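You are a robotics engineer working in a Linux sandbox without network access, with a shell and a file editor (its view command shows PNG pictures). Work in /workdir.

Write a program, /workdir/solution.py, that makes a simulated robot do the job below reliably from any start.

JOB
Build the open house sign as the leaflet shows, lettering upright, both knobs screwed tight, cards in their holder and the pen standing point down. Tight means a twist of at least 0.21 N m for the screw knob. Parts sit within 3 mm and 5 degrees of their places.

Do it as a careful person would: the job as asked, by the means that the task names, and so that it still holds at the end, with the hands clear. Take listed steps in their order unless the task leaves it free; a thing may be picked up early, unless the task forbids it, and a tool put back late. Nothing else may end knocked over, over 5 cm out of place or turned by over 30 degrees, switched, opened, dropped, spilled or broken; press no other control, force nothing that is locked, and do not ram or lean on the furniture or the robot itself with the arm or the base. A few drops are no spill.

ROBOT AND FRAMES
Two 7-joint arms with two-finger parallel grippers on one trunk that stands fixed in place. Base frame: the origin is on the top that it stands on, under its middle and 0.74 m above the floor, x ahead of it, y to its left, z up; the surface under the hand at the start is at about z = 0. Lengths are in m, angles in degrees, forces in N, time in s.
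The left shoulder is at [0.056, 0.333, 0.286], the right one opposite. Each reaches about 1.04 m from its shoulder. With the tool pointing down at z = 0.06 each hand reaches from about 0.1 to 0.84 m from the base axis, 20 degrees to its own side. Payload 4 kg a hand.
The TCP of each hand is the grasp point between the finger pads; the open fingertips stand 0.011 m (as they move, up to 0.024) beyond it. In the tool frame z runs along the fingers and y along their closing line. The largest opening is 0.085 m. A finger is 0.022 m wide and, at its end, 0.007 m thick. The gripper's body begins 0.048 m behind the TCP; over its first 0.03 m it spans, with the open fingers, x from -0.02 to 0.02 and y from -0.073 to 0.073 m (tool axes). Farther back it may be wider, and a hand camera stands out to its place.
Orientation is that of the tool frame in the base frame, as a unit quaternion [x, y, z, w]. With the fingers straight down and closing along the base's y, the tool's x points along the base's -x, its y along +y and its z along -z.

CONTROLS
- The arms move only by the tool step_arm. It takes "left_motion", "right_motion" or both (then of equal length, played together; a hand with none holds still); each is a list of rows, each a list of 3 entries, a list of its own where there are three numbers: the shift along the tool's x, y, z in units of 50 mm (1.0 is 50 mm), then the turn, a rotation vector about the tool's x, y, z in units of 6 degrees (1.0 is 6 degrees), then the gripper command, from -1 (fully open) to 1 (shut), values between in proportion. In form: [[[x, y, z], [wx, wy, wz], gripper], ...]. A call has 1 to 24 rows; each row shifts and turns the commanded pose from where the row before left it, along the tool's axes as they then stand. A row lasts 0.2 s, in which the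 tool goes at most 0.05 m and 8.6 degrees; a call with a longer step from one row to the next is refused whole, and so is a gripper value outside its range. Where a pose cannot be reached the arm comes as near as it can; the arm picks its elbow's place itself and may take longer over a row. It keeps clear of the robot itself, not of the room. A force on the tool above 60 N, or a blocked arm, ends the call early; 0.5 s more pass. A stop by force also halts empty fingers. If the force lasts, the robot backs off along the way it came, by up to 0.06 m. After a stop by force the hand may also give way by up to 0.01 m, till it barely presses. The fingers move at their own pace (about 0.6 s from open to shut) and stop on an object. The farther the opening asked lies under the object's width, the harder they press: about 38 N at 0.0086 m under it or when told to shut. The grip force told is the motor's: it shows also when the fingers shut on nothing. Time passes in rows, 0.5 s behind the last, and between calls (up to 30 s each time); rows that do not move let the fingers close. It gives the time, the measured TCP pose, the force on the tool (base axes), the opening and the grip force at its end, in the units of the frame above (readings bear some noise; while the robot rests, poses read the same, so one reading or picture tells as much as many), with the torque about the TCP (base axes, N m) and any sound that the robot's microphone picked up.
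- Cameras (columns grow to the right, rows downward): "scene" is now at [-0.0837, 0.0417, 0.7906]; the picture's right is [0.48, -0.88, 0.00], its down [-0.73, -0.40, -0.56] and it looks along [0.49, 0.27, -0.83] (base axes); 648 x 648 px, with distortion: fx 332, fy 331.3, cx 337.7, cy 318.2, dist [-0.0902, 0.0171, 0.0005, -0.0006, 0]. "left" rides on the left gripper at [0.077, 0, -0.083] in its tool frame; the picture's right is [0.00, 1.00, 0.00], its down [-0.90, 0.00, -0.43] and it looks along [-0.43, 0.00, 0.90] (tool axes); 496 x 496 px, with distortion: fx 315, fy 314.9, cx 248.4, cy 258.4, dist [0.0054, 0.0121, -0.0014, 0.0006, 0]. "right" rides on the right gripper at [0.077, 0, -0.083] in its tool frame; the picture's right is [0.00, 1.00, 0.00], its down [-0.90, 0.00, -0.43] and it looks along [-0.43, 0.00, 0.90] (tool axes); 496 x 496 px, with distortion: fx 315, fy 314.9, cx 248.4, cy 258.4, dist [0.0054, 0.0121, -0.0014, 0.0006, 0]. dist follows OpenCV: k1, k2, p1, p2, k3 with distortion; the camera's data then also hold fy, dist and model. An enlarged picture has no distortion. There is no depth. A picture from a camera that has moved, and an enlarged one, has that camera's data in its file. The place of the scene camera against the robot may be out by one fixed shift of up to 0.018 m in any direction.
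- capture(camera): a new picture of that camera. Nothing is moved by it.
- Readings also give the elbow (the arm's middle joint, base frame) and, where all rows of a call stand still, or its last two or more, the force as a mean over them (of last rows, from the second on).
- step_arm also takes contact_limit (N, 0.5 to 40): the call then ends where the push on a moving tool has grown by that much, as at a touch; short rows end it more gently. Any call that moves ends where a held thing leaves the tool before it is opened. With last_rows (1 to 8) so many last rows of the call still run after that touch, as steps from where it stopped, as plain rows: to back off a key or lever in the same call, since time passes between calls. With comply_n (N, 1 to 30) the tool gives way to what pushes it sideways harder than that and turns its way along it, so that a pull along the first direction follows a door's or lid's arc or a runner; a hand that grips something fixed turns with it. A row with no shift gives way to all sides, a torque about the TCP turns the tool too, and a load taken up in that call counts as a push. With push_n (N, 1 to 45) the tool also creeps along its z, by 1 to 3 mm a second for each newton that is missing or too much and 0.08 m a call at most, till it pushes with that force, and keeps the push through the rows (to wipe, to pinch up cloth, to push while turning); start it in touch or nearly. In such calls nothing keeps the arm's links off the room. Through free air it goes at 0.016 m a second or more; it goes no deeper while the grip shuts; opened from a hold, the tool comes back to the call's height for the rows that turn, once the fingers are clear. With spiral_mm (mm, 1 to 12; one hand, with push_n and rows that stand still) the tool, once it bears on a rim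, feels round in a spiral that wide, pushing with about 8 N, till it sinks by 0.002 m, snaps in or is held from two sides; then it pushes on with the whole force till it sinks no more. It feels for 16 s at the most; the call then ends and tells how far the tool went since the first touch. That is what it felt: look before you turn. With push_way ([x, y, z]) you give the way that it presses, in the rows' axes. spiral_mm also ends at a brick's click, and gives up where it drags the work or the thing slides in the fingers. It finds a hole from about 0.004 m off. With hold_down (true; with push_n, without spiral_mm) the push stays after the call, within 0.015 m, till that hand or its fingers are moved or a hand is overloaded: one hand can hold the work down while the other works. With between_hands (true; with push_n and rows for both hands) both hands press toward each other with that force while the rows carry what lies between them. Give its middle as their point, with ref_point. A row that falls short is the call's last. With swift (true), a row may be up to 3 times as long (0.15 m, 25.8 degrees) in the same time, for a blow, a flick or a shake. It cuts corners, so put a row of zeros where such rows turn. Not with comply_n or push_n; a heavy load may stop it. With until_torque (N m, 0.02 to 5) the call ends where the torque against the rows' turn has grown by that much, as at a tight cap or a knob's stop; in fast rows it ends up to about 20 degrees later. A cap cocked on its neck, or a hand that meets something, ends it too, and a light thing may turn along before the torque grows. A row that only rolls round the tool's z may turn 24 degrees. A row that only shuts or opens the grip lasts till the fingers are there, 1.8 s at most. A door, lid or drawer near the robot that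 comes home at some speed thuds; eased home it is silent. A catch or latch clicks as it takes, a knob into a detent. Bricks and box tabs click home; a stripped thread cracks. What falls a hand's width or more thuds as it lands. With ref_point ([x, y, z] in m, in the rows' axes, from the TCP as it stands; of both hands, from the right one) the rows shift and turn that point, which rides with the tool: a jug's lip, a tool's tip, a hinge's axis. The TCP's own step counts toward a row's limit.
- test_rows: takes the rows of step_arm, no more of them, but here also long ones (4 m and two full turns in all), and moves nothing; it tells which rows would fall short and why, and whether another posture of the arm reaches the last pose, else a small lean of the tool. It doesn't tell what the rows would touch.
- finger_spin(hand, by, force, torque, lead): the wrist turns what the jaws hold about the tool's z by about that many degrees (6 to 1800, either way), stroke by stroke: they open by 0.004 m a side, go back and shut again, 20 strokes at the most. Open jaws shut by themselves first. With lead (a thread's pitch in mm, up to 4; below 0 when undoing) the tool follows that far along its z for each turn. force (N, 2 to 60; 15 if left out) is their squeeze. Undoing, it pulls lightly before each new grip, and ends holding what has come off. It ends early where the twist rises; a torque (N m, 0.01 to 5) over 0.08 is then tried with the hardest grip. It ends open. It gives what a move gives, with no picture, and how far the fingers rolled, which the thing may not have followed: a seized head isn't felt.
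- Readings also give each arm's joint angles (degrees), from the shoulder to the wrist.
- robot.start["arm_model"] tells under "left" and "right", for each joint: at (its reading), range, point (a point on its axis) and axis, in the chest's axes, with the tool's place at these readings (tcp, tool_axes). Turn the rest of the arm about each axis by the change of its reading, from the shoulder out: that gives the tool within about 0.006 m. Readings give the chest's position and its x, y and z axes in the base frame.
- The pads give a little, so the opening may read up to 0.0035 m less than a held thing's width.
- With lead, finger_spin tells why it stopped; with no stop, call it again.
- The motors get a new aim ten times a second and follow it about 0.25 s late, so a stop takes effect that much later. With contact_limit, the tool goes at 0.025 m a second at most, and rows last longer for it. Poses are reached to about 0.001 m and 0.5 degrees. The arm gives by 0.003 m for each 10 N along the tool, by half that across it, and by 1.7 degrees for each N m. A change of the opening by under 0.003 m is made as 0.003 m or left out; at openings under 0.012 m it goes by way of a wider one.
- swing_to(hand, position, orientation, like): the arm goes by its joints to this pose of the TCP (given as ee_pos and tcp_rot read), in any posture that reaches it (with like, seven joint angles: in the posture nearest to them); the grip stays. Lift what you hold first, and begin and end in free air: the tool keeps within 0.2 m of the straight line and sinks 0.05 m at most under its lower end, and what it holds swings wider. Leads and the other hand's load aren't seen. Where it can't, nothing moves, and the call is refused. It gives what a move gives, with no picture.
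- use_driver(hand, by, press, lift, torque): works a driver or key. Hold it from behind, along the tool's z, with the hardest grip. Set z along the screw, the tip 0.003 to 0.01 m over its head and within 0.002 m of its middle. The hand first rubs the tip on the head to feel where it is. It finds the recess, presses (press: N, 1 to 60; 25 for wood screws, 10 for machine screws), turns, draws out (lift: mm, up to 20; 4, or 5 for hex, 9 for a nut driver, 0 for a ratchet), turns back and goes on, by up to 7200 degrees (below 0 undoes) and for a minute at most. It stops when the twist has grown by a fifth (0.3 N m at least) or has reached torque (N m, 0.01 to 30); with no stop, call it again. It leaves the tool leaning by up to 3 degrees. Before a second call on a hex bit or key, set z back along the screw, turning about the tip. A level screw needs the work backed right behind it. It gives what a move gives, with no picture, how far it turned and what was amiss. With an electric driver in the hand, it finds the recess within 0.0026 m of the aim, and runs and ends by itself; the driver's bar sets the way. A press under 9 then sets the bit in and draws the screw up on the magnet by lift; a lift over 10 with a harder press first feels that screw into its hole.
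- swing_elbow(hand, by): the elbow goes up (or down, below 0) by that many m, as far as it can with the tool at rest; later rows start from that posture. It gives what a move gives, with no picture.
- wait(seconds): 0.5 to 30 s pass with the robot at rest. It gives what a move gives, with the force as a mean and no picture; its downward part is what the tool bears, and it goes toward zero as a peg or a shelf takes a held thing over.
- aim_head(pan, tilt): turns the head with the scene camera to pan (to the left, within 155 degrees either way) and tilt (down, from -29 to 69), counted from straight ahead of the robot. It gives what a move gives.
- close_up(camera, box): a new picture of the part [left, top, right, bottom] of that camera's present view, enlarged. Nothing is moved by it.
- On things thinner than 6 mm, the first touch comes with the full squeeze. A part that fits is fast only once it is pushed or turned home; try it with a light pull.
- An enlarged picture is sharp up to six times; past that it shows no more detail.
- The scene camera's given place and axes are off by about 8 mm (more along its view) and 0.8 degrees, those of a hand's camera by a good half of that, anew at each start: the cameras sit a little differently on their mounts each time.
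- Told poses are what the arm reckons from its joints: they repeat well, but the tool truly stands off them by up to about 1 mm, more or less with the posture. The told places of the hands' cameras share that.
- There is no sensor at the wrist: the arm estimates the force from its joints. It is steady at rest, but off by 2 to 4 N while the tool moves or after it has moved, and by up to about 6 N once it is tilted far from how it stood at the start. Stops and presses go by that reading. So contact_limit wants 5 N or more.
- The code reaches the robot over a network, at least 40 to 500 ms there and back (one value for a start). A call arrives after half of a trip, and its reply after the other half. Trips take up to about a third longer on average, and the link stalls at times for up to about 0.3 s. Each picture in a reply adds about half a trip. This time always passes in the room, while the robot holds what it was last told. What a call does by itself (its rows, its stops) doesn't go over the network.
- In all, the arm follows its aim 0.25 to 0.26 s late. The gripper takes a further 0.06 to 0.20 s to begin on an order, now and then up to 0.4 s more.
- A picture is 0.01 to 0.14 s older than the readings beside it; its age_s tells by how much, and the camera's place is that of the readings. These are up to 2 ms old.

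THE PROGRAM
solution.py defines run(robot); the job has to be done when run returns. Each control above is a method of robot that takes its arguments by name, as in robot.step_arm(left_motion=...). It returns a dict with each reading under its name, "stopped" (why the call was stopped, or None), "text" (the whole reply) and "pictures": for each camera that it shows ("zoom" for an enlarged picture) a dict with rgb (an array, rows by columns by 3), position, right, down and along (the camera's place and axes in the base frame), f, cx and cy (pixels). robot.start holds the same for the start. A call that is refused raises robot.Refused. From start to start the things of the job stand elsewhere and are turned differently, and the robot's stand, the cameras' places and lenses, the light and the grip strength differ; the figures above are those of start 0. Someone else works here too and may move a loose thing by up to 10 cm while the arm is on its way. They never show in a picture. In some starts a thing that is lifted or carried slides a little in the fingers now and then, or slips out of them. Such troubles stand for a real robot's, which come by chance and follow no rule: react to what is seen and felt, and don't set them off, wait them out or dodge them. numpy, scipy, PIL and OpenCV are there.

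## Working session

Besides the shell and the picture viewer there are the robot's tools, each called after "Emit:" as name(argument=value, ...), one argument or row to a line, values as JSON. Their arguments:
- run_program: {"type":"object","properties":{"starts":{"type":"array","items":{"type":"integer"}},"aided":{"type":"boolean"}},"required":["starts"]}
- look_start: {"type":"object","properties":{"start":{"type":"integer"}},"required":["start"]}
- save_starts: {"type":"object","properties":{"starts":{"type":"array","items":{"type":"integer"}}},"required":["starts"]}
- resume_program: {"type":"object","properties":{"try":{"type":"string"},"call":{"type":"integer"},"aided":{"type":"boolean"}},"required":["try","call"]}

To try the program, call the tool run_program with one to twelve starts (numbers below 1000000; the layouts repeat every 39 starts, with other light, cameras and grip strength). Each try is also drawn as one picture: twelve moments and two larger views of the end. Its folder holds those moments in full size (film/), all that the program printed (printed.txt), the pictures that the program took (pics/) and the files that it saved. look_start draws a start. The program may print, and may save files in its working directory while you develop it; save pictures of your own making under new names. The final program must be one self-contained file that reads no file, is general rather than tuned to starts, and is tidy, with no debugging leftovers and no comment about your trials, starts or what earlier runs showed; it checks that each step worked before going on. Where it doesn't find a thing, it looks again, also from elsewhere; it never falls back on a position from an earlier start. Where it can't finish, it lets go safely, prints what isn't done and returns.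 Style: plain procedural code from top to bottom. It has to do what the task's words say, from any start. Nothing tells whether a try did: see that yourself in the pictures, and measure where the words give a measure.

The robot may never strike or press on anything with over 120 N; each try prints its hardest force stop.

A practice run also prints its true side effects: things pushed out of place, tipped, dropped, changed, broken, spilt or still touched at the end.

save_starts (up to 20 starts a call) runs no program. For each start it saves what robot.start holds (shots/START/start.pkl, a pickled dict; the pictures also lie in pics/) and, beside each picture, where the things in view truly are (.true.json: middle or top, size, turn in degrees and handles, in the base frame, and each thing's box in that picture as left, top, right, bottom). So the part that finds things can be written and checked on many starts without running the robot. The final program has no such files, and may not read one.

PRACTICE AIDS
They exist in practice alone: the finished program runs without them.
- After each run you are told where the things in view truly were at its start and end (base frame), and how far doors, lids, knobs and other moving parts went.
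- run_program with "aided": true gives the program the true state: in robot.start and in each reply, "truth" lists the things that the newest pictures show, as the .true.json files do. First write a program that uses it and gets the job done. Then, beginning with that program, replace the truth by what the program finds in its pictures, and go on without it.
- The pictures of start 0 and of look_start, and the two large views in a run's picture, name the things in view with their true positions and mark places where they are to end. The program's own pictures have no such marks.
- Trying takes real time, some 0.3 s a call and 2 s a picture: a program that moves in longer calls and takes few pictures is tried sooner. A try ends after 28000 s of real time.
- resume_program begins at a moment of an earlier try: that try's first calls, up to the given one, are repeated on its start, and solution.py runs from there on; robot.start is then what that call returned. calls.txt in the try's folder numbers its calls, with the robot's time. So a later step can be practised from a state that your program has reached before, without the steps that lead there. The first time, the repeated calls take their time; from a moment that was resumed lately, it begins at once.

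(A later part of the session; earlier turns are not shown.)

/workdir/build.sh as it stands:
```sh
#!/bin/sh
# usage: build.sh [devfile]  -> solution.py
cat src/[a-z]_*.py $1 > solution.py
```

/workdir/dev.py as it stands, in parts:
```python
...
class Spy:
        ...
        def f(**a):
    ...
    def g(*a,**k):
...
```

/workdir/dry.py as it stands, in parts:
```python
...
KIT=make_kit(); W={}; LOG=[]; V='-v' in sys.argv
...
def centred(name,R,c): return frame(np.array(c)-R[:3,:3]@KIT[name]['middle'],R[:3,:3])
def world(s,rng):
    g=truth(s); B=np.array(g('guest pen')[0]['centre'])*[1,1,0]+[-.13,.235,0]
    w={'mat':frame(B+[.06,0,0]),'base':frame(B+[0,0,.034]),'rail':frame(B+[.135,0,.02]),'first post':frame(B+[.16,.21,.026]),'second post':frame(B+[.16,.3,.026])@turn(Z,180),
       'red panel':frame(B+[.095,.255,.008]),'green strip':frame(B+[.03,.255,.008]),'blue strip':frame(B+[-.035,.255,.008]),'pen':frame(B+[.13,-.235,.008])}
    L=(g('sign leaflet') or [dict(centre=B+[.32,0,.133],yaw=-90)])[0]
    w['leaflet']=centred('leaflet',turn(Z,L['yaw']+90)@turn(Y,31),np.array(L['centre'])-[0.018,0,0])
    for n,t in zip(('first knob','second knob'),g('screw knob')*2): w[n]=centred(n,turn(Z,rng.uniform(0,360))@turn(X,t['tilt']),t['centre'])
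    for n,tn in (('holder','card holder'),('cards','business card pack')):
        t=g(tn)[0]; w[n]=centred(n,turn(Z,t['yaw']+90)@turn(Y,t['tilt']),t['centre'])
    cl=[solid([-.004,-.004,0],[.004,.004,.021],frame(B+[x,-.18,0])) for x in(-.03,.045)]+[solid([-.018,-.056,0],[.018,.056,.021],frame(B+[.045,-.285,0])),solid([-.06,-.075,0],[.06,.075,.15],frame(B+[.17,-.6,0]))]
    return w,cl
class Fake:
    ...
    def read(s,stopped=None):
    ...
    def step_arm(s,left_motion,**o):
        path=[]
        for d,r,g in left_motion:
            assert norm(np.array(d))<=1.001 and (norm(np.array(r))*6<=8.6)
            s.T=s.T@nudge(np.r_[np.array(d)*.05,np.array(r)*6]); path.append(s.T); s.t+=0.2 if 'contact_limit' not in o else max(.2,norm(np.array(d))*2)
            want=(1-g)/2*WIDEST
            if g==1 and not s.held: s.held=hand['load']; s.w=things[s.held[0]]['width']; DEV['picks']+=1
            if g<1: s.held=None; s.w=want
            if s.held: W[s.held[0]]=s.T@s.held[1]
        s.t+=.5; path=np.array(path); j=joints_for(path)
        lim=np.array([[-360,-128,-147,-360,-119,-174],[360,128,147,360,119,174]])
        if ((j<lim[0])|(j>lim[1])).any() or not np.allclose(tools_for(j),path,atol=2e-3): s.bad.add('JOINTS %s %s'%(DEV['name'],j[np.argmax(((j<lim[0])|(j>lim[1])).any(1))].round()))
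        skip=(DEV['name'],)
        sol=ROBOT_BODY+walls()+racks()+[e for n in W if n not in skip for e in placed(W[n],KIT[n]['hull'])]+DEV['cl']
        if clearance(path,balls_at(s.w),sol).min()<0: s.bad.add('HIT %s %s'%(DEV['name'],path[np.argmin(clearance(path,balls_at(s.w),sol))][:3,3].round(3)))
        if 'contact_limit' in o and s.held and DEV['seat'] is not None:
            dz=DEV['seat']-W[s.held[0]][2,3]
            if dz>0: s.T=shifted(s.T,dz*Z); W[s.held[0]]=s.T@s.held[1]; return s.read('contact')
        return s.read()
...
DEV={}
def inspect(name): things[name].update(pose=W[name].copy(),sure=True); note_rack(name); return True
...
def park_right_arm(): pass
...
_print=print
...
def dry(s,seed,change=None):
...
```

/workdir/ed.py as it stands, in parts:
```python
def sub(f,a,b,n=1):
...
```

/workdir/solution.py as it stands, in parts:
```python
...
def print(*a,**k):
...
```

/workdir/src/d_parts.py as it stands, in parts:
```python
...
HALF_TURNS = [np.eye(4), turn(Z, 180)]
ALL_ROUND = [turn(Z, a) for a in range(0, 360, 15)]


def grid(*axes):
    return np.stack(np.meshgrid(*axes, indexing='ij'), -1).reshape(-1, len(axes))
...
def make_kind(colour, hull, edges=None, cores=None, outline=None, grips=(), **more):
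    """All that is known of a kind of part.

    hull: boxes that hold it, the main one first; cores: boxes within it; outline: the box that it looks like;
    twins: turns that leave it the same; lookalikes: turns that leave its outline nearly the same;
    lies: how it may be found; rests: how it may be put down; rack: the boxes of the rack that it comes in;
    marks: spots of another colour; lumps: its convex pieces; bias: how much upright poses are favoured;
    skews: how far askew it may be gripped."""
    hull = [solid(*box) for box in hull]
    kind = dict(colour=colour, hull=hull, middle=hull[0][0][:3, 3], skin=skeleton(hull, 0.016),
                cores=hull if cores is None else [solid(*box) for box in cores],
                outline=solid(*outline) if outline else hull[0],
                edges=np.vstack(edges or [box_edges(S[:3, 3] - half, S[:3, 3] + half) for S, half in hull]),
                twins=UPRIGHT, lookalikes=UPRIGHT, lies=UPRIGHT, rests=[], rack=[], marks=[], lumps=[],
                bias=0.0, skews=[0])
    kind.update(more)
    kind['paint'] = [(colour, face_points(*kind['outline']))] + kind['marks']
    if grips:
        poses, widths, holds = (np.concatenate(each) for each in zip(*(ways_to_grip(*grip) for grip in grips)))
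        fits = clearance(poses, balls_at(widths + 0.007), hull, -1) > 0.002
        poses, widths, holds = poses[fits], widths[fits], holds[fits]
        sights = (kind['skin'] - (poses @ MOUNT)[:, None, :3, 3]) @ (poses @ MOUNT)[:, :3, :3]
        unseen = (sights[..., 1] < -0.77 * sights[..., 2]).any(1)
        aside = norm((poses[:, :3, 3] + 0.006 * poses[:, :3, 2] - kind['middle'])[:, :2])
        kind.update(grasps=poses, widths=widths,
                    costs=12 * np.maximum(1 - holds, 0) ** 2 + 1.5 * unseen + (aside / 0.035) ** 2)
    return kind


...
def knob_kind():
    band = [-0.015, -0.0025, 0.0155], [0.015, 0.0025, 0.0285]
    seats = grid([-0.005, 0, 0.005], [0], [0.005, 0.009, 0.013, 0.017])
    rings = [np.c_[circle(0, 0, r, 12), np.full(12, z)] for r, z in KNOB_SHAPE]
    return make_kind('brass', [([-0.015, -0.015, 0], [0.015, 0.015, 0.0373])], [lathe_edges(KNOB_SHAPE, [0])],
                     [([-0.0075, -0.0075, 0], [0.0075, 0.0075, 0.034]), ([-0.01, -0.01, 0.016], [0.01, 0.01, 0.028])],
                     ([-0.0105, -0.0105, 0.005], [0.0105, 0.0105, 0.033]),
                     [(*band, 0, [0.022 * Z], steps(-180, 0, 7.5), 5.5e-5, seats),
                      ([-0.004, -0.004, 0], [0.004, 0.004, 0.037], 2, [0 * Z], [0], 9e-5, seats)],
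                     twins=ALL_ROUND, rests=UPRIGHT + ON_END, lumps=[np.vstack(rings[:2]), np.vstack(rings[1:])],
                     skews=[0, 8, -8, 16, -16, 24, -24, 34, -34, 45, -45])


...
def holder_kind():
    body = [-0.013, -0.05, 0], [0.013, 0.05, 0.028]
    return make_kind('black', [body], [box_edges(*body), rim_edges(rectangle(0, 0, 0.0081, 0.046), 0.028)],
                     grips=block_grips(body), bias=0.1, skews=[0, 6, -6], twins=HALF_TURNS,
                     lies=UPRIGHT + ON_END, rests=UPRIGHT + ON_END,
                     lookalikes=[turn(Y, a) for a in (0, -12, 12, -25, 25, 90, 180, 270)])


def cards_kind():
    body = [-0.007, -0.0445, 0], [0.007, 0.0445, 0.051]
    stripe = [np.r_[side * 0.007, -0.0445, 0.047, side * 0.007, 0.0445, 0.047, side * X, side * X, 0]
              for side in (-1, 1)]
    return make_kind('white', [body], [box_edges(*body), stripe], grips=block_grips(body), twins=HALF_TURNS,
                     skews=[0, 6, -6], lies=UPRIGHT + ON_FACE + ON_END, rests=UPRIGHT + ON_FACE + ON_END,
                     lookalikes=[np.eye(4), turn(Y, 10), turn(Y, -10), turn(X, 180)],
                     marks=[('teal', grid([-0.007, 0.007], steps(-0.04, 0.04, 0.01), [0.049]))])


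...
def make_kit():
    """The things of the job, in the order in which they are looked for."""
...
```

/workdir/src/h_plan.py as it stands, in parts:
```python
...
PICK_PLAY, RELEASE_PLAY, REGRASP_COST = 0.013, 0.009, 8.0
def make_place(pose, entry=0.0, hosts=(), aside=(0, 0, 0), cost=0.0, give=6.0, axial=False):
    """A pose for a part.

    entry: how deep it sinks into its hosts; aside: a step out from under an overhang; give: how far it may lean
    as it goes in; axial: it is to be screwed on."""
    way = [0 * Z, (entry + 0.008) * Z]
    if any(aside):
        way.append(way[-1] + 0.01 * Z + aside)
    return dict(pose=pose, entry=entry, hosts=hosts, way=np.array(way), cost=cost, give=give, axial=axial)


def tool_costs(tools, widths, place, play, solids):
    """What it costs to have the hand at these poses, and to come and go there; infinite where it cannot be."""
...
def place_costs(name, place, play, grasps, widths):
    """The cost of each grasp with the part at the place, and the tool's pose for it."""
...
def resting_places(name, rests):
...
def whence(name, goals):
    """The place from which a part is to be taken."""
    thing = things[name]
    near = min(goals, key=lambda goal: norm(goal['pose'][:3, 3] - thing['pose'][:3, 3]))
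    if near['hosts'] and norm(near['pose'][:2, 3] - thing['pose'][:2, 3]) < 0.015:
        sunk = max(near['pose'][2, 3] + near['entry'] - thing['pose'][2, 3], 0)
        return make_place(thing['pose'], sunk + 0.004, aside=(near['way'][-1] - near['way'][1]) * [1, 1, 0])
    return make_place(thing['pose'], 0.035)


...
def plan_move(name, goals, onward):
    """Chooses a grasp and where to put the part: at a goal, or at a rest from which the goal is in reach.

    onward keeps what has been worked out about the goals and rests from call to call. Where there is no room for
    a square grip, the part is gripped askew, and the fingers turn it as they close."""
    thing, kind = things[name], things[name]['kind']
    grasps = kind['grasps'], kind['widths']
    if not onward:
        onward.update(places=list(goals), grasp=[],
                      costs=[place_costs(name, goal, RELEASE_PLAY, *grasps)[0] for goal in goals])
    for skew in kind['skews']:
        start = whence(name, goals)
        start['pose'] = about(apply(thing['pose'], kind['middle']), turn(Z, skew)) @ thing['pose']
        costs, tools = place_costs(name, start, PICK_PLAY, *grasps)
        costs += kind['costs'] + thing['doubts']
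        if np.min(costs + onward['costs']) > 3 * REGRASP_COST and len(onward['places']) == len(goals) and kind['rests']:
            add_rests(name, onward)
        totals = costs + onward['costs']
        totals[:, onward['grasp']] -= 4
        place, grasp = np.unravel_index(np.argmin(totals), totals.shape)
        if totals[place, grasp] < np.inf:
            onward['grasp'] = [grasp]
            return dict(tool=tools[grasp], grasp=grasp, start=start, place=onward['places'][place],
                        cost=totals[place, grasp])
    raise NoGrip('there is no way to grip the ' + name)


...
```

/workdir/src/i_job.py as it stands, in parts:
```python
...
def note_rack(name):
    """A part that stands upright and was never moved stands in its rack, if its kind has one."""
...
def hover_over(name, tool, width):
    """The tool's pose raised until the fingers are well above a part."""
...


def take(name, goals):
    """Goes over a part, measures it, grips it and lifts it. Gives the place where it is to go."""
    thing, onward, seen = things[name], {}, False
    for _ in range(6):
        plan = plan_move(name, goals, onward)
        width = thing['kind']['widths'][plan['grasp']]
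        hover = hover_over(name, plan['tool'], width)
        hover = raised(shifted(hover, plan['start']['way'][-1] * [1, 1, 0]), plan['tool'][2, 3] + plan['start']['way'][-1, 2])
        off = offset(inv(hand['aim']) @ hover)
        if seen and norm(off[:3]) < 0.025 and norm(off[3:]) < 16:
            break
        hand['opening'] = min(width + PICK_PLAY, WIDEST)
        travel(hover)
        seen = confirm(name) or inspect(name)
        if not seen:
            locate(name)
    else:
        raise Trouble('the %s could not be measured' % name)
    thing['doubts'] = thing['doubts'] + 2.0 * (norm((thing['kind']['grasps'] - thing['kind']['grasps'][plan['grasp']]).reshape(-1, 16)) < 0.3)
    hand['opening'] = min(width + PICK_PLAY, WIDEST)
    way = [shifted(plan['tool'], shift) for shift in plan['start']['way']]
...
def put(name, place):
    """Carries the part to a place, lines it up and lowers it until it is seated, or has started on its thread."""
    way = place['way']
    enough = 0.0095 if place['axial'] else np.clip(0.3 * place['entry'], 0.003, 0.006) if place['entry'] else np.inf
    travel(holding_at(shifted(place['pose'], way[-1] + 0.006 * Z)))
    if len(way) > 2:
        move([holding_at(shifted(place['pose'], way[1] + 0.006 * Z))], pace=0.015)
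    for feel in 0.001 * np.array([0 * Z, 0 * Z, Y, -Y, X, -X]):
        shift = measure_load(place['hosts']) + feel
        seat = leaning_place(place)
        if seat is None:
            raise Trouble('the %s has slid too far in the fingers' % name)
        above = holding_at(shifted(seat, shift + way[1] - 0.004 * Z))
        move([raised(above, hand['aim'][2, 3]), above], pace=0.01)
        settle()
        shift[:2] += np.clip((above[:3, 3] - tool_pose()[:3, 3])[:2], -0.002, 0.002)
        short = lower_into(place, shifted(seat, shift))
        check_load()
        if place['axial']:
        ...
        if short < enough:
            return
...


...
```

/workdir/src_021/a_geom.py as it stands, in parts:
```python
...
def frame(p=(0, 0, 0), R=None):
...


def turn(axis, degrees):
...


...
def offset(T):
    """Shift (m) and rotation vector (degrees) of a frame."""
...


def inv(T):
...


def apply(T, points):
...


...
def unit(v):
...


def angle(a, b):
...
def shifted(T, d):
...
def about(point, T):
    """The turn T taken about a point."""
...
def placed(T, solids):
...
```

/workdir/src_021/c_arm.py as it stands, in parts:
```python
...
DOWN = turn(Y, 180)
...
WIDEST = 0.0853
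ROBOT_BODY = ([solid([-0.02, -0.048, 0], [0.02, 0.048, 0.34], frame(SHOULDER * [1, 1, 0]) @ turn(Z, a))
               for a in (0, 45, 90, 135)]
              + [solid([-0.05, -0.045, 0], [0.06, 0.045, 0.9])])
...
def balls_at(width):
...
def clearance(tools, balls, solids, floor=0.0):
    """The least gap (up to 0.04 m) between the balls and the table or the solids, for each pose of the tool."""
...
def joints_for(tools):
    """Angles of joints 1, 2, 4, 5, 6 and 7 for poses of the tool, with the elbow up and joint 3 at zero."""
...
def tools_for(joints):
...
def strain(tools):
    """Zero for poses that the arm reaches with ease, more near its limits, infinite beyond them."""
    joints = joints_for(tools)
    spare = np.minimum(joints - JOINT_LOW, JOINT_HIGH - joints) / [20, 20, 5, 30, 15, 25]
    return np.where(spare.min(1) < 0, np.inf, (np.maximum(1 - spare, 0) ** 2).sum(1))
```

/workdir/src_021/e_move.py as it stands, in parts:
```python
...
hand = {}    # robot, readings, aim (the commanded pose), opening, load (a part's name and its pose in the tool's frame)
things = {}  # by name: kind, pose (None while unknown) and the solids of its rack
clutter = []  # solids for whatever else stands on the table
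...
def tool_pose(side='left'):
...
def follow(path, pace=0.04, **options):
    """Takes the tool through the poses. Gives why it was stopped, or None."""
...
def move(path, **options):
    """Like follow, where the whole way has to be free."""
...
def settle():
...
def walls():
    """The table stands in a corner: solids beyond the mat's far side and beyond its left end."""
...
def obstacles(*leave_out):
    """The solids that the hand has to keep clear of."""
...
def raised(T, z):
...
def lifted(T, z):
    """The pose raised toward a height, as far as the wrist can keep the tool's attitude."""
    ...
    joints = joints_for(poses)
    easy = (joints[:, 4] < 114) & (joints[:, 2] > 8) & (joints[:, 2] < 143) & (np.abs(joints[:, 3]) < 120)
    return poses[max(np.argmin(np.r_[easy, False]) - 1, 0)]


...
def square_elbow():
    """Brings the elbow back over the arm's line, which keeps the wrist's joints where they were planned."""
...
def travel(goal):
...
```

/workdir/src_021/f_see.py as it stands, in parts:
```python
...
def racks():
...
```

View /workdir/a.png

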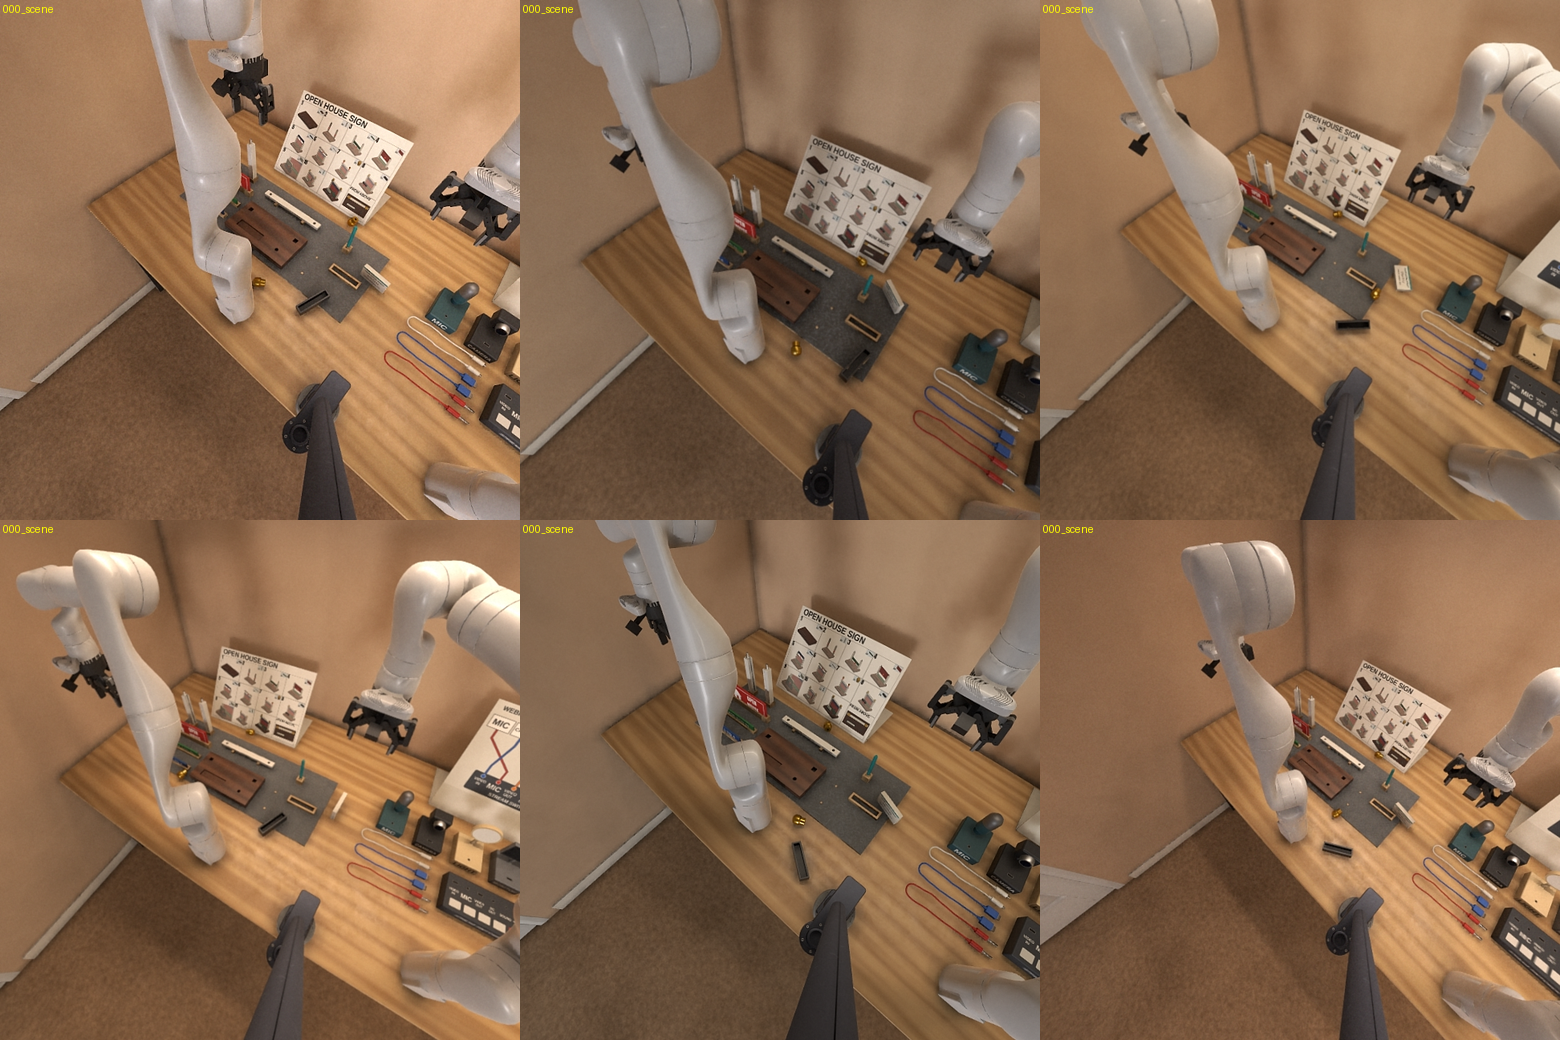

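```bash
cd /workdir && python - <<'E'
s=open('dry.py').read()
s=s.replace("""    for n,tn in (('holder'""","""    for n in ('first knob','second knob'):
        if not g('sign leaflet') and w[n][0,3]>B[0]+.19:
            c=apply(w[n],KIT[n]['middle']); t=angle(w[n][:3,2],Z); w[n]=centred(n,turn(Z,rng.uniform(-50,50)+180*rng.integers(2))@turn(X,t),c)
            w['leaflet']=about(w['leaflet'][:3,3],turn(Z,rng.uniform(-6,6)))@w['leaflet']
            d=apply(inv(w['leaflet'])@w[n],np.vstack(KIT[n]['lumps']))[:,0].max()+.001
            w['leaflet']=shifted(w['leaflet'],X*d/w['leaflet'][0,0])
    for n,tn in (('holder'""")
open('dry.py','w').write(s)
E
cat > /tmp/dd.sh <<'E'
# dd.sh seed layouts...
seed=$1; shift; a=(); b=(); i=0
for x in "$@"; do if (( i % 2 )); then b+=($x); else a+=($x); fi; i=$((i+1)); done
export OMP_NUM_THREADS=1 OPENBLAS_NUM_THREADS=1
cd /workdir; python dry.py $seed ${a[@]} > /tmp/d0.txt 2>&1 & python dry.py $seed ${b[@]} > /tmp/d1.txt 2>&1; wait; cat /tmp/d0.txt /tmp/d1.txt | sort -n | cut -c1-200
E
cp /tmp/dd.sh dd.sh; chmod +x dd.sh; sed -i '1i #!/bin/bash' dd.sh; ./dd.sh 0 1 10 15 16 20 27 31 36 37; ./dd.sh 1 1 10 15 16 20 27 31 36 37
```

```text
1 FAIL picks 8 t 252 cpu 17   ['Stopped: there is no way to grip the second knob. Not in place: second knob, holder, cards, pen.', 'The second knob is left lying until there is more room.', 'there is 
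10 OK picks 15 t 401 cpu 12 fk:16 sk:26  
15 OK picks 15 t 411 cpu 15 fk:13 sk:21 car:25  
16 OK picks 15 t 404 cpu 12 fk:17 sk:21  
20 OK picks 15 t 409 cpu 12 fk:25 sk:25  
27 FAIL picks 12 t 353 cpu 21 fk:18 sk:26  ['Stopped: there is no way to grip the holder. Not in place: holder, cards, pen.', 'there is no way to grip the holder; trying again']
31 OK picks 15 t 387 cpu 13 fk:15 sk:23 ['HIT cards [0.26  0.464 0.124]'] 
36 OK picks 14 t 379 cpu 8 fk:14 sk:23  
37 OK picks 15 t 409 cpu 13 fk:23 sk:25  
1 FAIL picks 8 t 240 cpu 19   ['Stopped: there is no way to grip the second knob. Not in place: second knob, holder, cards, pen.', 'The second knob is left lying until there is more room.', 'there is 
10 OK picks 14 t 387 cpu 9 sk:22  
15 OK picks 15 t 406 cpu 16 sk:20 car:25  
16 OK picks 15 t 408 cpu 13 fk:16 sk:21  
20 OK picks 14 t 376 cpu 9 sk:22  
27 FAIL picks 12 t 340 cpu 20 fk:16 sk:25  ['Stopped: there is no way to grip the holder. Not in place: holder, cards, pen.', 'there is no way to grip the holder; trying again']
31 OK picks 14 t 384 cpu 9 sk:23 ['HIT cards [0.26  0.464 0.124]'] 
36 OK picks 15 t 398 cpu 12 fk:21 sk:21  
37 OK picks 15 t 436 cpu 14 fk:24 sk:28  
```

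```bash
cd /workdir && cat > /tmp/k.py <<'E'
exec(open('/workdir/dry.py').read().split("if __name__")[0])
def setup(s,seed=0):
    rng=np.random.default_rng([s,seed]); w,cl=world(s,rng); W.clear(); W.update(w); things.clear()
    things.update({name: dict(kind=kind, pose=W[name].copy(), rack=[], sure=True, moved=False, tight=False, done=False, doubts=0.0) for name, kind in KIT.items()})
    for n in things: note_rack(n)
    clutter[:]=cl; hand.update(aim=frame([.3,.3,.4])@DOWN,load=None,readings={'left_grip_width':.05})
def why(name,pose=None,place=None,play=PICK_PLAY):
    k=things[name]['kind']; place=place or make_place(things[name]['pose'],.035)
    tools=(place['pose']@np.array(k['twins'])[:,None]@k['grasps']); wd=np.broadcast_to(k['widths'],tools.shape[:2])
    fair=(tools[...,2,2]<-.45)&(abs(tools[...,2,1])<.5); t=tools[fair]; wd=wd[fair]; ok=strain(t)<np.inf
    _print('fair',len(t),'reach',ok.sum()); t=t[ok]; wd=wd[ok]
    _print(' floor',(clearance(t,balls_at(wd+play),[])>.001).sum())
    for lab,sol in [('robot',ROBOT_BODY),('walls',walls()),('clutter',clutter),('racks',racks())]+[(n,placed(things[n]['pose'],things[n]['kind']['hull'])) for n in things if n!=name]:
        c=(clearance(t,balls_at(wd+play),sol)>.001).sum()
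        if c<(clearance(t,balls_at(wd+play),[])>.001).sum(): _print('  ',lab,c)
    _print(' all',(clearance(t,balls_at(wd+play),obstacles(name))>.001).sum(),'with way',(tool_costs(t,wd,place,play,obstacles(name))<np.inf).sum())
E
cp /tmp/k.py why.py; cat > /tmp/k.py <<'E'
exec(open('/workdir/why.py').read())
setup(1); why('second knob'); setup(27); why('holder'); setup(28); why('green strip')
E
python /tmp/k.py
```

```text
fair 5088 reach 3439
 floor 615
   walls 589
   racks 613
   mat 611
   leaflet 1
   pen 576
 all 0 with way 0
fair 2934 reach 507
 floor 183
   robot 0
 all 0 with way 0
fair 2142 reach 1964
 floor 1964
   racks 344
   mat 1550
   red panel 1568
 all 344 with way 344
```

```bash
cd /workdir && cat > /tmp/k.py <<'E'
exec(open('/workdir/why.py').read())
setup(1); name='second knob'; k=things[name]['kind']; P=things[name]['pose']; _print(P.round(3), W['leaflet'].round(3))
tools=(P@np.array(k['twins'])[:,None]@k['grasps']); wd=np.broadcast_to(k['widths'],tools.shape[:2])
fair=(tools[...,2,2]<-.45)&(abs(tools[...,2,1])<.5); t=tools[fair]; wd=wd[fair]; ok=strain(t)<np.inf; t=t[ok]; wd=wd[ok]
ok=clearance(t,balls_at(wd+PICK_PLAY),[])>.001; t=t[ok]; wd=wd[ok]
S,h=placed(W['leaflet'],KIT['leaflet']['hull'])[0]
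res=[]
for T,w in zip(t,wd):
    b=balls_at(w+PICK_PLAY); q=apply(inv(S)@T,b[:,:3]); g=-q[:,0]-b[:,3]-.001; i=np.argmin(g); res.append((g[i],b[i],T))
res.sort(key=lambda r:-r[0])
for g,b,T in res[:12]: _print('%.4f'%g,b.round(3),T[:3,3].round(3),'z',T[:3,2].round(2),'y',T[:3,1].round(2))
_print(len(k['grasps']), np.unique(np.round([[angle(G[:3,2],-Z)] for G in k['grasps']])).tolist())
E
python /tmp/k.py; python - <<'E'
from PIL import Image
im=Image.open('/workdir/shots/1/pics/000_scene.png').crop((400,240,490,330)).resize((720,720),Image.LANCZOS); im.save('/workdir/a.png')
E
```

```text
[[-0.813  0.536  0.227  0.528]
 [ 0.582  0.749  0.318  0.248]
 [ 0.     0.391 -0.921  0.036]
 [ 0.     0.     0.     1.   ]] [[ 0.857  0.039  0.515  0.55 ]
 [-0.034  0.999 -0.02   0.44 ]
 [-0.515  0.     0.857  0.   ]
 [ 0.     0.     0.     1.   ]]
0.0036 [-0.011 -0.028  0.022  0.   ] [0.528 0.249 0.032] z [-0.03  0.34 -0.94] y [0.06 0.94 0.34]
-0.0010 [-0.011 -0.028  0.022  0.   ] [0.531 0.25  0.033] z [-0.15  0.25 -0.96] y [-0.2   0.94  0.28]
-0.0013 [-0.011 -0.028  0.022  0.   ] [0.528 0.249 0.032] z [-0.03  0.28 -0.96] y [-0.2   0.94  0.28]
-0.0047 [-0.011 -0.028  0.022  0.   ] [0.536 0.249 0.032] z [ 0.1   0.33 -0.94] y [0.06 0.94 0.34]
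-0.0049 [-0.011 -0.028  0.022  0.   ] [0.532 0.251 0.033] z [-0.24  0.1  -0.97] y [-0.44  0.88  0.2 ]
-0.0051 [-0.011 -0.028  0.022  0.   ] [0.53  0.25  0.033] z [-0.12  0.16 -0.98] y [-0.44  0.88  0.2 ]
-0.0052 [-0.011 -0.028  0.022  0.   ] [0.531 0.25  0.032] z [ 0.1   0.3  -0.95] y [-0.2   0.94  0.28]
-0.0052 [0.011 0.028 0.022 0.   ] [0.531 0.25  0.032] z [ 0.1   0.3  -0.95] y [ 0.2  -0.94 -0.28]
-0.0053 [-0.011 -0.028  0.022  0.   ] [0.528 0.249 0.032] z [-0.01  0.21 -0.98] y [-0.44  0.88  0.2 ]
-0.0053 [0.011 0.028 0.022 0.   ] [0.528 0.249 0.032] z [-0.01  0.21 -0.98] y [ 0.44 -0.88 -0.2 ]
-0.0053 [-0.011 -0.028  0.022  0.   ] [0.526 0.249 0.031] z [ 0.11  0.27 -0.96] y [-0.44  0.88  0.2 ]
-0.0053 [0.011 0.028 0.022 0.   ] [0.526 0.249 0.031] z [ 0.11  0.27 -0.96] y [ 0.44 -0.88 -0.2 ]
616 [0.0, 8.0, 15.0, 23.0, 30.0, 38.0, 45.0, 52.0, 60.0, 68.0, 75.0, 82.0, 90.0, 98.0, 105.0, 112.0, 120.0, 128.0, 135.0, 142.0, 150.0, 158.0, 165.0, 172.0, 180.0]
```

View /workdir/a.png

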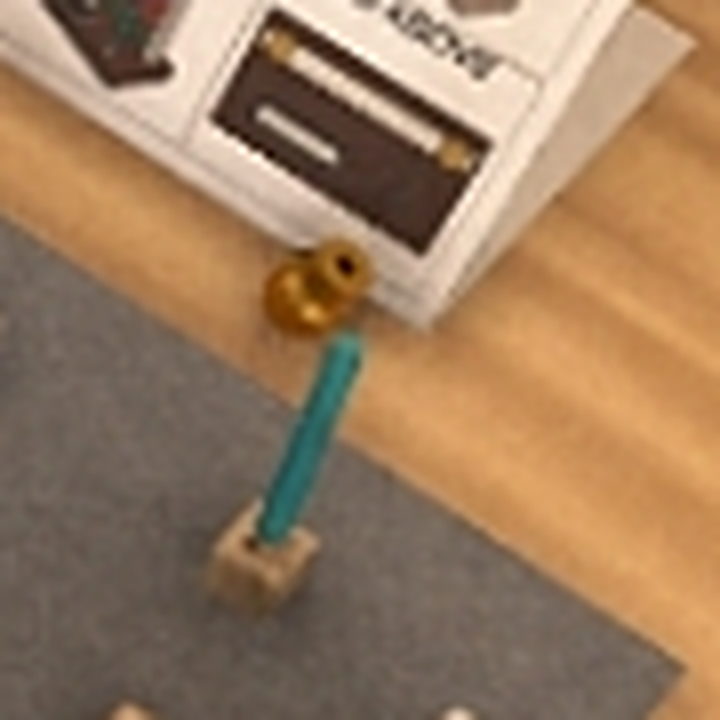

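```bash
cd /workdir && python - <<'E'
import pickle
st=pickle.load(open('shots/28/start.pkl','rb'))
m=st['arm_model']['left']
print(type(m)); 
for k,v in (m.items() if isinstance(m,dict) else enumerate(m)): print(k,v if k!='joints' else '\n'.join(map(str,v)))
E
grep -l test_rows *.py runs/*/solution.py 2>/dev/null | head; ls runs; grep -h -i "reach\|short" runs/00*/printed.txt | head -20
```

```text
<class 'dict'>
at [-13.94, 22.52, 27.41, 84.76, -10.53, 75.3, -137.76]
range [[-175.0, 175.0], [-126.0, 126.0], [-175.0, 175.0], [2.0, 145.0], [-175.0, 175.0], [-117.0, 117.0], [-175.0, 175.0]]
point [[0.06, 0.33, -0.1283], [0.0587, 0.3352, 0.0], [0.1354, 0.3608, 0.1944], [0.2176, 0.3754, 0.3876], [0.3708, 0.506, 0.3335], [0.4468, 0.5748, 0.3066], [0.4469, 0.5745, 0.1391]]
axis [[0.0, 0.0, -1.0], [-0.2408, 0.9706, 0.0], [0.3718, 0.0922, 0.9237], [-0.6265, 0.7592, 0.1763], [0.7161, 0.65, -0.2542], [-0.6722, 0.7404, -0.0005], [0.0, -0.0006, -1.0]]
slides [False, False, False, False, False, False, False]
tcp [0.4469, 0.5744, -0.0029]
tool_axes [[-1.0, 0.0001, 0.0], [0.0001, 1.0, -0.0006], [0.0, -0.0006, -1.0]]
devsurvey.py
runs/008_start39/solution.py
runs/008_start40/solution.py
002_start1
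004_start7
005_start7
006_start0
006_start1
006_start2
006_start7
007_start7
008_start39
008_start40
009_start7
010_start7
011_start7
012_start7
013_start7
014_start7
015_start7
016_start7
017_start7
018_start7
019_start7
020_start7
021_start0
021_start3
021_start4
021_start6
Stopped: the arm fell short of its aim. Not in place: first post, second post, green strip, red panel, blue strip, rail, first knob, second knob, holder, cards, pen.
```

```bash
cd /workdir && cat > devreach.py <<'E'

def run(robot):
    np.set_printoptions(precision=1,suppress=True)
    hand.update(robot=robot, readings=robot.start, opening=0.02, load=None); hand['aim'] = tool_pose()
    things.update({name: dict(kind=kind, pose=None, rack=[]) for name, kind in make_kit().items()})
    park_right_arm(); move([raised(hand['aim'], 0.42)])
    for yaw,lean in ((90,0),(-90,0),(90,8)):
        T=frame([.28,.34,.0])@turn(X,lean)@turn(Z,yaw)@DOWN
        g=shifted(T,.25*Z); j=np.linspace(*joints_for(np.array([lifted(hand['aim'],.25),g])),30); follow(list(tools_for(j))); square_elbow()
        for z in (.13,.11,.09,.075,.064):
            g=shifted(T,z*Z); r=follow([g]); settle()
            print(yaw,lean,z,joints_for(g[None])[0][2].round(1),hand['readings']['left_joint angles'][1:4],offset(inv(g)@tool_pose())*[1e3,1e3,1e3,1,1,1],r and r[:80])
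        follow([shifted(T,.25*Z)])
E
./build.sh devreach.py
```

```text
(no output)
```

Emit:
run_program(
  starts=[28],
)

```text
start 28: the program ran to its end; ended at 91 s after 44 calls; force stops 0; side effects: none; picture: runs/022_start28/film.png
truly, at the start (base frame, m): grooved post middle [0.405, 0.64, 0.101], turned -90.0 degrees; grooved post middle [0.405, 0.55, 0.101], turned 90.0 degrees; green sign strip middle [0.275, 0.595, 0.023], turned -90.0 degrees; red sign panel middle [0.34, 0.595, 0.051], turned -90.0 degrees; blue sign strip middle [0.21, 0.595, 0.023], turned -90.0 degrees; cap rail middle [0.38, 0.34, 0.025], turned -90.0 degrees; card holder middle [0.034, 0.11, 0.014], turned 21.0 degrees; business card pack middle [0.433, 0.08, 0.034], turned -105.0 degrees; guest pen middle [0.375, 0.105, 0.072], turned -90.0 degrees; screw knob middle [0.235, 0.134, 0.023], turned -177.0 degrees; screw knob middle [0.498, 0.205, 0.015], turned 14.0 degrees; sign leaflet middle [0.607, 0.256, 0.133], turned -91.0 degrees; sign parts board middle [0.305, 0.34, 0.017], turned -90.0 degrees; studio microphone middle [0.4, -0.238, 0.069], turned -90.0 degrees; sign base middle [0.245, 0.34, 0.021], turned -90.0 degrees; white lead middle [0.312, -0.253, 0.003]
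truly, at the end (base frame, m): grooved post middle [0.405, 0.64, 0.101], turned -90.0 degrees; grooved post middle [0.405, 0.55, 0.101], turned 90.0 degrees; green sign strip middle [0.275, 0.595, 0.023], turned -90.0 degrees; red sign panel middle [0.34, 0.595, 0.051], turned -90.0 degrees; blue sign strip middle [0.21, 0.595, 0.023], turned -90.0 degrees; cap rail middle [0.38, 0.34, 0.025], turned -90.0 degrees; card holder middle [0.034, 0.11, 0.014], turned 21.0 degrees; business card pack middle [0.433, 0.08, 0.034], turned -105.0 degrees; guest pen middle [0.375, 0.105, 0.072], turned -90.0 degrees; screw knob middle [0.235, 0.134, 0.023], turned -177.0 degrees; screw knob middle [0.498, 0.205, 0.015], turned 14.0 degrees; sign base middle [0.245, 0.34, 0.021], turned -90.0 degrees; sign parts board middle [0.305, 0.34, 0.017], turned -90.0 degrees; studio microphone middle [0.4, -0.238, 0.069], turned -90.0 degrees; desk camera middle [0.4, -0.363, 0.051], turned -90.0 degrees; sign leaflet middle [0.607, 0.256, 0.133], turned -91.0 degrees
90 0 0.13 140.6 [6.5, 0.0, 140.4] [-0.4  0.1 -1.   0.2 -0.2  0.2] None
90 0 0.11 142.6 [10.4, -0.1, 142.5] [-0.5  0.6 -0.5  0.2 -0.2  0.2] None
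90 0 0.09 144.4 [14.6, -0.1, 144.3] [-0.7  0.3 -0.5  0.2 -0.2  0.2] None
90 0 0.075 145.6 [18.5, -10.6, 145.1] [-0.5 -0.3 -0.6  0.2 -0.2  0.2] None
90 0 0.064 146.4 [26.5, -41.1, 145.1] [-0.4  0.  -1.2  0.2 -0.2  0.2] None
-90 0 0.13 140.6 [6.6, 1.9, 140.6] [ 0.1 -0.6 -0.1 -0.2  0.  -0.1] None
-90 0 0.11 142.6 [10.5, 1.9, 142.6] [-0.2 -0.1  0.1 -0.2  0.  -0.2] None
-90 0 0.09 144.4 [14.6, 1.8, 144.3] [ 0.   0.1 -0.2 -0.2  0.  -0.2] None
-90 0 0.075 145.6 [18.7, -11.2, 145.1] [-0.2  0.   0.2 -0.1 -0.1 -0.2] None
-90 0 0.064 146.4 [27.2, -42.2, 145.1] [-0.2  0.1 -0.3 -0.1 -0.1 -0.1] None
90 8 0.13 140.6 [7.4, 2.9, 140.4] [-0.1  0.4 -0.4 -0.  -0.1 -0.1] None
90 8 0.11 142.5 [11.3, 3.4, 142.3] [ 0.3 -0.2 -0.6 -0.  -0.1 -0.1] None
90 8 0.09 144.3 [15.3, 4.6, 144.2] [-0.1  0.6 -0.6 -0.  -0.1 -0.1] None
90 8 0.075 145.4 [19.1, -5.9, 144.9] [ 0.3 -0.1 -0.5 -0.  -0.1 -0.1] None
90 8 0.064 146.2 [25.9, -34.1, 145.0] [-0.2 -0.4  0.1  0.1 -0.  -0. ] None
```

```bash
cd /workdir && python - <<'E'
from ed import *
import inspect,ed
print(inspect.getsource(ed))
E
python - <<'E'
s=open('/workdir/dry.py').read()
old=s[s.index("        skip=(DEV['name'],)"):s.index("        if 'contact_limit' in o and s.held")]
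new='''        if 'contact_limit' in o and s.held and DEV['seat'] is not None: path=path[(path@s.held[1])[:,2,3]>DEV['seat']]
        for lab,sol in [('robot',ROBOT_BODY),('walls',walls()),('racks',racks()),('clutter',DEV['cl'])]+[(n,placed(W[n],KIT[n]['hull'])) for n in W if n!=DEV['name']]:
            if len(path) and clearance(path,balls_at(s.w),sol).min()<0: s.bad.add('HIT %s on %s %s w%.3f in %s'%(DEV['name'],lab,path[np.argmin(clearance(path,balls_at(s.w),sol))][:3,3].round(3),s.w,'/'.join(f.name+str(f.lineno) for f in traceback.extract_stack()[-4:-2])))
'''
s=s.replace(old,new); open('/workdir/dry.py','w').write(s)
E
./build.sh dev.py; ./dd.sh 0 0 3 8 21
```

```text
def sub(f,a,b,n=1):
    p='/workdir/src/'+f+'.py' if '/' not in f and '.' not in f else f
    s=open(p).read()
    assert s.count(a)>=1,('missing',f,a[:60])
    assert n!=1 or s.count(a)==1,('ambiguous',f,a[:60])
    open(p,'w').write(s.replace(a,b))
def fn(f,name,new):
    import re
    p='/workdir/src/'+f+'.py'; s=open(p).read()
    m=re.search(r'^def '+name+r'\(.*?(?=^\S|\Z)',s[s.index('def '+name+'('):],re.S|re.M) 
    i=s.index('\ndef '+name+'(')+1
    m=re.search(r'\n\n\n(?=\S)|\n\Z',s[i:])
    open(p,'w').write(s[:i]+new.strip('\n')+s[i+m.start():])

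0 OK picks 15 t 399 cpu 17 fk:23 sk:21 ['HIT cards on rail [0.21  0.414 0.124] w0.014 in put273/move54', 'HIT cards on rail [0.21  0.414 0.124] w0.014 in put280/move54'] 
3 OK picks 15 t 408 cpu 19 fk:16 sk:14 car:15 ['HIT cards on rail [0.26  0.348 0.124] w0.014 in put273/move54', 'HIT cards on rail [0.26  0.348 0.124] w0.014 in put280/move54'] 
8 OK picks 15 t 398 cpu 27 sk:16 car:14  
21 OK picks 14 t 376 cpu 13 fk:27  
```

```bash
cd /workdir && python - <<'E'
from ed import *
sub('c_arm','141.5','144.5')
sub('c_arm','[20, 20, 5, 30, 15, 25]','[20, 20, 7, 30, 15, 25]')
sub('e_move','(joints[:, 2] < 143)','(joints[:, 2] < 145)')
sub('h_plan','(entry + 0.008) * Z]','(entry + 0.014) * Z]')
sub('h_plan',"way[-1] + 0.01 * Z + aside","way[-1] + 0.006 * Z + aside")
sub('h_plan',"sunk + 0.004, aside","sunk, aside")
sub('h_plan',"make_place(thing['pose'], 0.035)","make_place(thing['pose'], 0.03)")
sub('i_job',"way[-1] + 0.006 * Z)))","way[-1])))")
sub('i_job',"way[1] + 0.006 * Z))], pace","way[1]))], pace")
sub('i_job',"shift + way[1] - 0.004 * Z","shift + way[1] - 0.01 * Z")
sub('d_parts',"skews: how far askew it may be gripped.","skews: how far it may be turned and tipped by the closing fingers, and how much wider they open for that.")
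sub('d_parts',"bias=0.0, skews=[0])","bias=0.0, skews=[(0, 0, 0)])")
sub('d_parts',"skews=[0, 8, -8, 16, -16, 24, -24, 34, -34, 45, -45])","""skews=[(a, tip, 0.0001 * np.hypot(a, tip)) for tip in (0, 20, -20) for a in SKEWS])""")
sub('d_parts',"bias=0.1, skews=[0, 6, -6], twins","bias=0.1, skews=BLOCK_SKEWS, twins")
sub('d_parts',"skews=[0, 6, -6], lies","skews=BLOCK_SKEWS, lies")
sub('d_parts',"ALL_ROUND = [turn(Z, a) for a in range(0, 360, 15)]\n","""ALL_ROUND = [turn(Z, a) for a in range(0, 360, 15)]
SKEWS = [0, 7, -7, 15, -15, 24, -24, 34, -34, 45, -45]
BLOCK_SKEWS = [(a, 0, 0.0007 * abs(a)) for a in SKEWS]
""")
sub('h_plan',"""    for skew in kind['skews']:
        start = whence(name, goals)
        start['pose'] = about(apply(thing['pose'], kind['middle']), turn(Z, skew)) @ thing['pose']
        costs, tools = place_costs(name, start, PICK_PLAY, *grasps)
        costs += kind['costs'] + thing['doubts']
""","""    for skew, tip, wider in kind['skews']:
        start, openings = whence(name, goals), np.minimum(kind['widths'] + PICK_PLAY + wider, WIDEST)
        askew = turn(Z, skew) @ turn(unit(np.cross(Z, thing['pose'][:3, 2])), tip)
        start['pose'] = about(apply(thing['pose'], kind['middle']), askew) @ thing['pose']
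        costs, tools = place_costs(name, start, PICK_PLAY + wider, *grasps)
        costs += kind['costs'] + thing['doubts']
        costs[clearance(tools, balls_at(openings), placed(thing['pose'], kind['cores']), -1) < 0.0015] = np.inf
""")
sub('h_plan',"""            return dict(tool=tools[grasp], grasp=grasp, start=start, place=onward['places'][place],
                        cost=totals[place, grasp])""","""            return dict(tool=tools[grasp], grasp=grasp, opening=openings[grasp], start=start, askew=wider > 0,
                        place=onward['places'][place], cost=totals[place, grasp])""")
sub('i_job',"""        hover = hover_over(name, plan['tool'], width)
""","""        hover = hover_over(name, plan['tool'], width)
""")
sub('i_job',"""        hand['opening'] = min(width + PICK_PLAY, WIDEST)
        travel(hover)""","""        hand['opening'] = plan['opening']
        travel(hover)""")
sub('i_job',"""    hand['opening'] = min(width + PICK_PLAY, WIDEST)
    way =""","""    hand['opening'] = plan['opening']
    way =""")
E
./build.sh dev.py; ./dd.sh 0 0 1 3 27 28 15; python dry.py 0 2 -v | head -24 | tail -14
```

```text
0 OK picks 16 t 423 cpu 32 fk:23 sk:21 car:14  
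1 OK picks 14 t 397 cpu 18 sk:37  
3 OK picks 16 t 416 cpu 35 fk:16 sk:14 car:14  
15 OK picks 15 t 412 cpu 25 fk:13 sk:21 car:25  
27 FAIL picks 13 t 426 cpu 40 fk:17 sk:26 hol:13 hol:13 ['JOINTS holder [129.  -1.  74.  20. 132.  41.]', 'JOINTS holder [129.  -2.  76.  20. 130.  40.]', 'JOINTS holder [129.  -3.  83.  18. 125.  38.
28 OK picks 15 t 413 cpu 28 fk:14 sk:21  
holder cost 12.0 [0.213 0.013 0.045] lean 38 cam 33 [0.265 0.38  0.027] t5
cards cost 51.2 [0.536 0.096 0.022] lean 0 cam 81 [0.413 0.213 0.015] t90
cards cost 47.0 [0.415 0.166 0.032] lean 3 cam 60 [0.413 0.213 0.015] t90
cards cost 47.9 [0.415 0.166 0.032] lean 3 cam 60 [0.413 0.213 0.015] t90
cards cost 49.5 [0.415 0.166 0.032] lean 3 cam -120 [0.413 0.213 0.015] t90
cards cost 49.4 [0.415 0.166 0.032] lean 3 cam -120 [0.413 0.213 0.015] t90
cards cost 51.0 [0.415 0.166 0.032] lean 3 cam 60 [0.413 0.213 0.015] t90
cards cost 51.9 [0.415 0.166 0.032] lean 3 cam 60 [0.413 0.213 0.015] t90
cards cost 53.5 [0.415 0.166 0.032] lean 3 cam -120 [0.413 0.213 0.015] t90
cards cost 53.4 [0.415 0.166 0.032] lean 3 cam -120 [0.413 0.213 0.015] t90
cards cost 55.0 [0.415 0.166 0.032] lean 3 cam 60 [0.413 0.213 0.015] t90
cards cost 55.9 [0.415 0.166 0.032] lean 3 cam 60 [0.413 0.213 0.015] t90
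cards cost 57.5 [0.415 0.166 0.032] lean 3 cam -120 [0.413 0.213 0.015] t90
2 FAIL picks 23 t 516 cpu 112 car:51 car:47 car:48 car:49 car:49 car:51 car:52 car:53 car:53 car:55 car:56 car:57  ['Stopped: the cards is not in its place. Not in place: cards, pen.']
```

```bash
cd /workdir && cat > /tmp/k.py <<'E'
exec(open('/workdir/dry.py').read().split("if __name__")[0])
_p=plan_move; N=[0]
def plan_move(name,goals,onward):
    r=_p(name,goals,onward)
    if name=='cards':
        N[0]+=1
        if N[0]==3:
            pickle.dump((dict((n,{k:v for k,v in t.items() if k!='kind'}) for n,t in things.items()),list(clutter),hand['aim'],goals),open('/tmp/st.pkl','wb')); os._exit(0)
    return r
import os
dry(2,0)
E
python /tmp/k.py; cat > /tmp/k2.py <<'E'
exec(open('/workdir/why.py').read())
T,cl,aim,goals=pickle.load(open('/tmp/st.pkl','rb')); things.update({n:dict(t,kind=KIT[n]) for n,t in T.items()}); clutter[:]=cl; hand.update(aim=aim,load=None)
name='cards'; k=KIT[name]; G=k['grasps'],k['widths']
goal=np.min([place_costs(name,g,RELEASE_PLAY,*G)[0] for g in goals],0); _print('goal',np.isfinite(goal).sum(),goal.min())
rests=resting_places(name,k['rests']); at=np.array([place_costs(name,r,PICK_PLAY,*G)[0] for r in rests])
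here=place_costs(name,whence(name,goals),PICK_PLAY,*G)[0]+k['costs']
kindof=np.array([np.argmax(abs(r['pose'][2,:3])) for r in rests])
def show(g): return 'w%.3f p%s z%s'%(k['widths'][g],k['grasps'][g][:3,3].round(3),k['grasps'][g][:3,2].round(2))
best=goal
for it in range(3):
    v=(at+k['costs']+best); 
    for a in range(3):
        m=kindof==a; i,g=np.unravel_index(np.argmin(v[m]),v[m].shape); _print(it,'from rest axis',a,'%.1f'%v[m].min(),show(g),'at %.1f grasp %.1f'%(at[m][i,g],k['costs'][g]))
    by=at+v.min(1,keepdims=True)+8; best=np.minimum(best,by.min(0))
    for a in range(3):
        m=kindof==a; t=here+by[m]; i,g=np.unravel_index(np.argmin(t),t.shape); _print('   here -> axis',a,'%.1f'%t.min(),show(g),'here %.1f at %.1f'%(here[g],at[m][i,g]))
E
python /tmp/k2.py
```

```text
goal 76 1.4263146007321474
0 from rest axis 0 inf w0.014 p[ 0.    -0.048  0.03 ] z[ 0.   -0.26 -0.97] at inf grasp 5.1
0 from rest axis 1 4.1 w0.014 p[0.    0.04  0.055] z[ 0.   -0.79 -0.61] at 0.8 grasp 1.0
0 from rest axis 2 5.1 w0.014 p[0.    0.04  0.055] z[ 0.   -0.79 -0.61] at 1.7 grasp 1.0
   here -> axis 0 inf w0.014 p[ 0.    -0.048  0.03 ] z[ 0.   -0.26 -0.97] here inf at inf
   here -> axis 1 inf w0.014 p[ 0.    -0.048  0.03 ] z[ 0.   -0.26 -0.97] here inf at inf
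   here -> axis 2 inf w0.014 p[ 0.    -0.048  0.03 ] z[ 0.   -0.26 -0.97] here inf at 3.6
1 from rest axis 0 23.4 w0.051 p[0.015 0.008 0.026] z[-0.5   0.87  0.  ] at 9.7 grasp 0.6
1 from rest axis 1 4.1 w0.014 p[0.    0.04  0.055] z[ 0.   -0.79 -0.61] at 0.8 grasp 1.0
1 from rest axis 2 5.1 w0.014 p[0.    0.04  0.055] z[ 0.   -0.79 -0.61] at 1.7 grasp 1.0
   here -> axis 0 45.4 w0.051 p[-0.015 -0.04   0.026] z[1. 0. 0.] here 6.2 at 7.9
   here -> axis 1 inf w0.014 p[ 0.    -0.048  0.03 ] z[ 0.   -0.26 -0.97] here inf at inf
   here -> axis 2 inf w0.014 p[ 0.    -0.048  0.03 ] z[ 0.   -0.26 -0.97] here inf at 3.6
2 from rest axis 0 23.4 w0.051 p[0.015 0.008 0.026] z[-0.5   0.87  0.  ] at 9.7 grasp 0.6
2 from rest axis 1 4.1 w0.014 p[0.    0.04  0.055] z[ 0.   -0.79 -0.61] at 0.8 grasp 1.0
2 from rest axis 2 5.1 w0.014 p[0.    0.04  0.055] z[ 0.   -0.79 -0.61] at 1.7 grasp 1.0
   here -> axis 0 45.4 w0.051 p[-0.015 -0.04   0.026] z[1. 0. 0.] here 6.2 at 7.9
   here -> axis 1 inf w0.014 p[ 0.    -0.048  0.03 ] z[ 0.   -0.26 -0.97] here inf at inf
   here -> axis 2 inf w0.014 p[ 0.    -0.048  0.03 ] z[ 0.   -0.26 -0.97] here inf at 3.6
```

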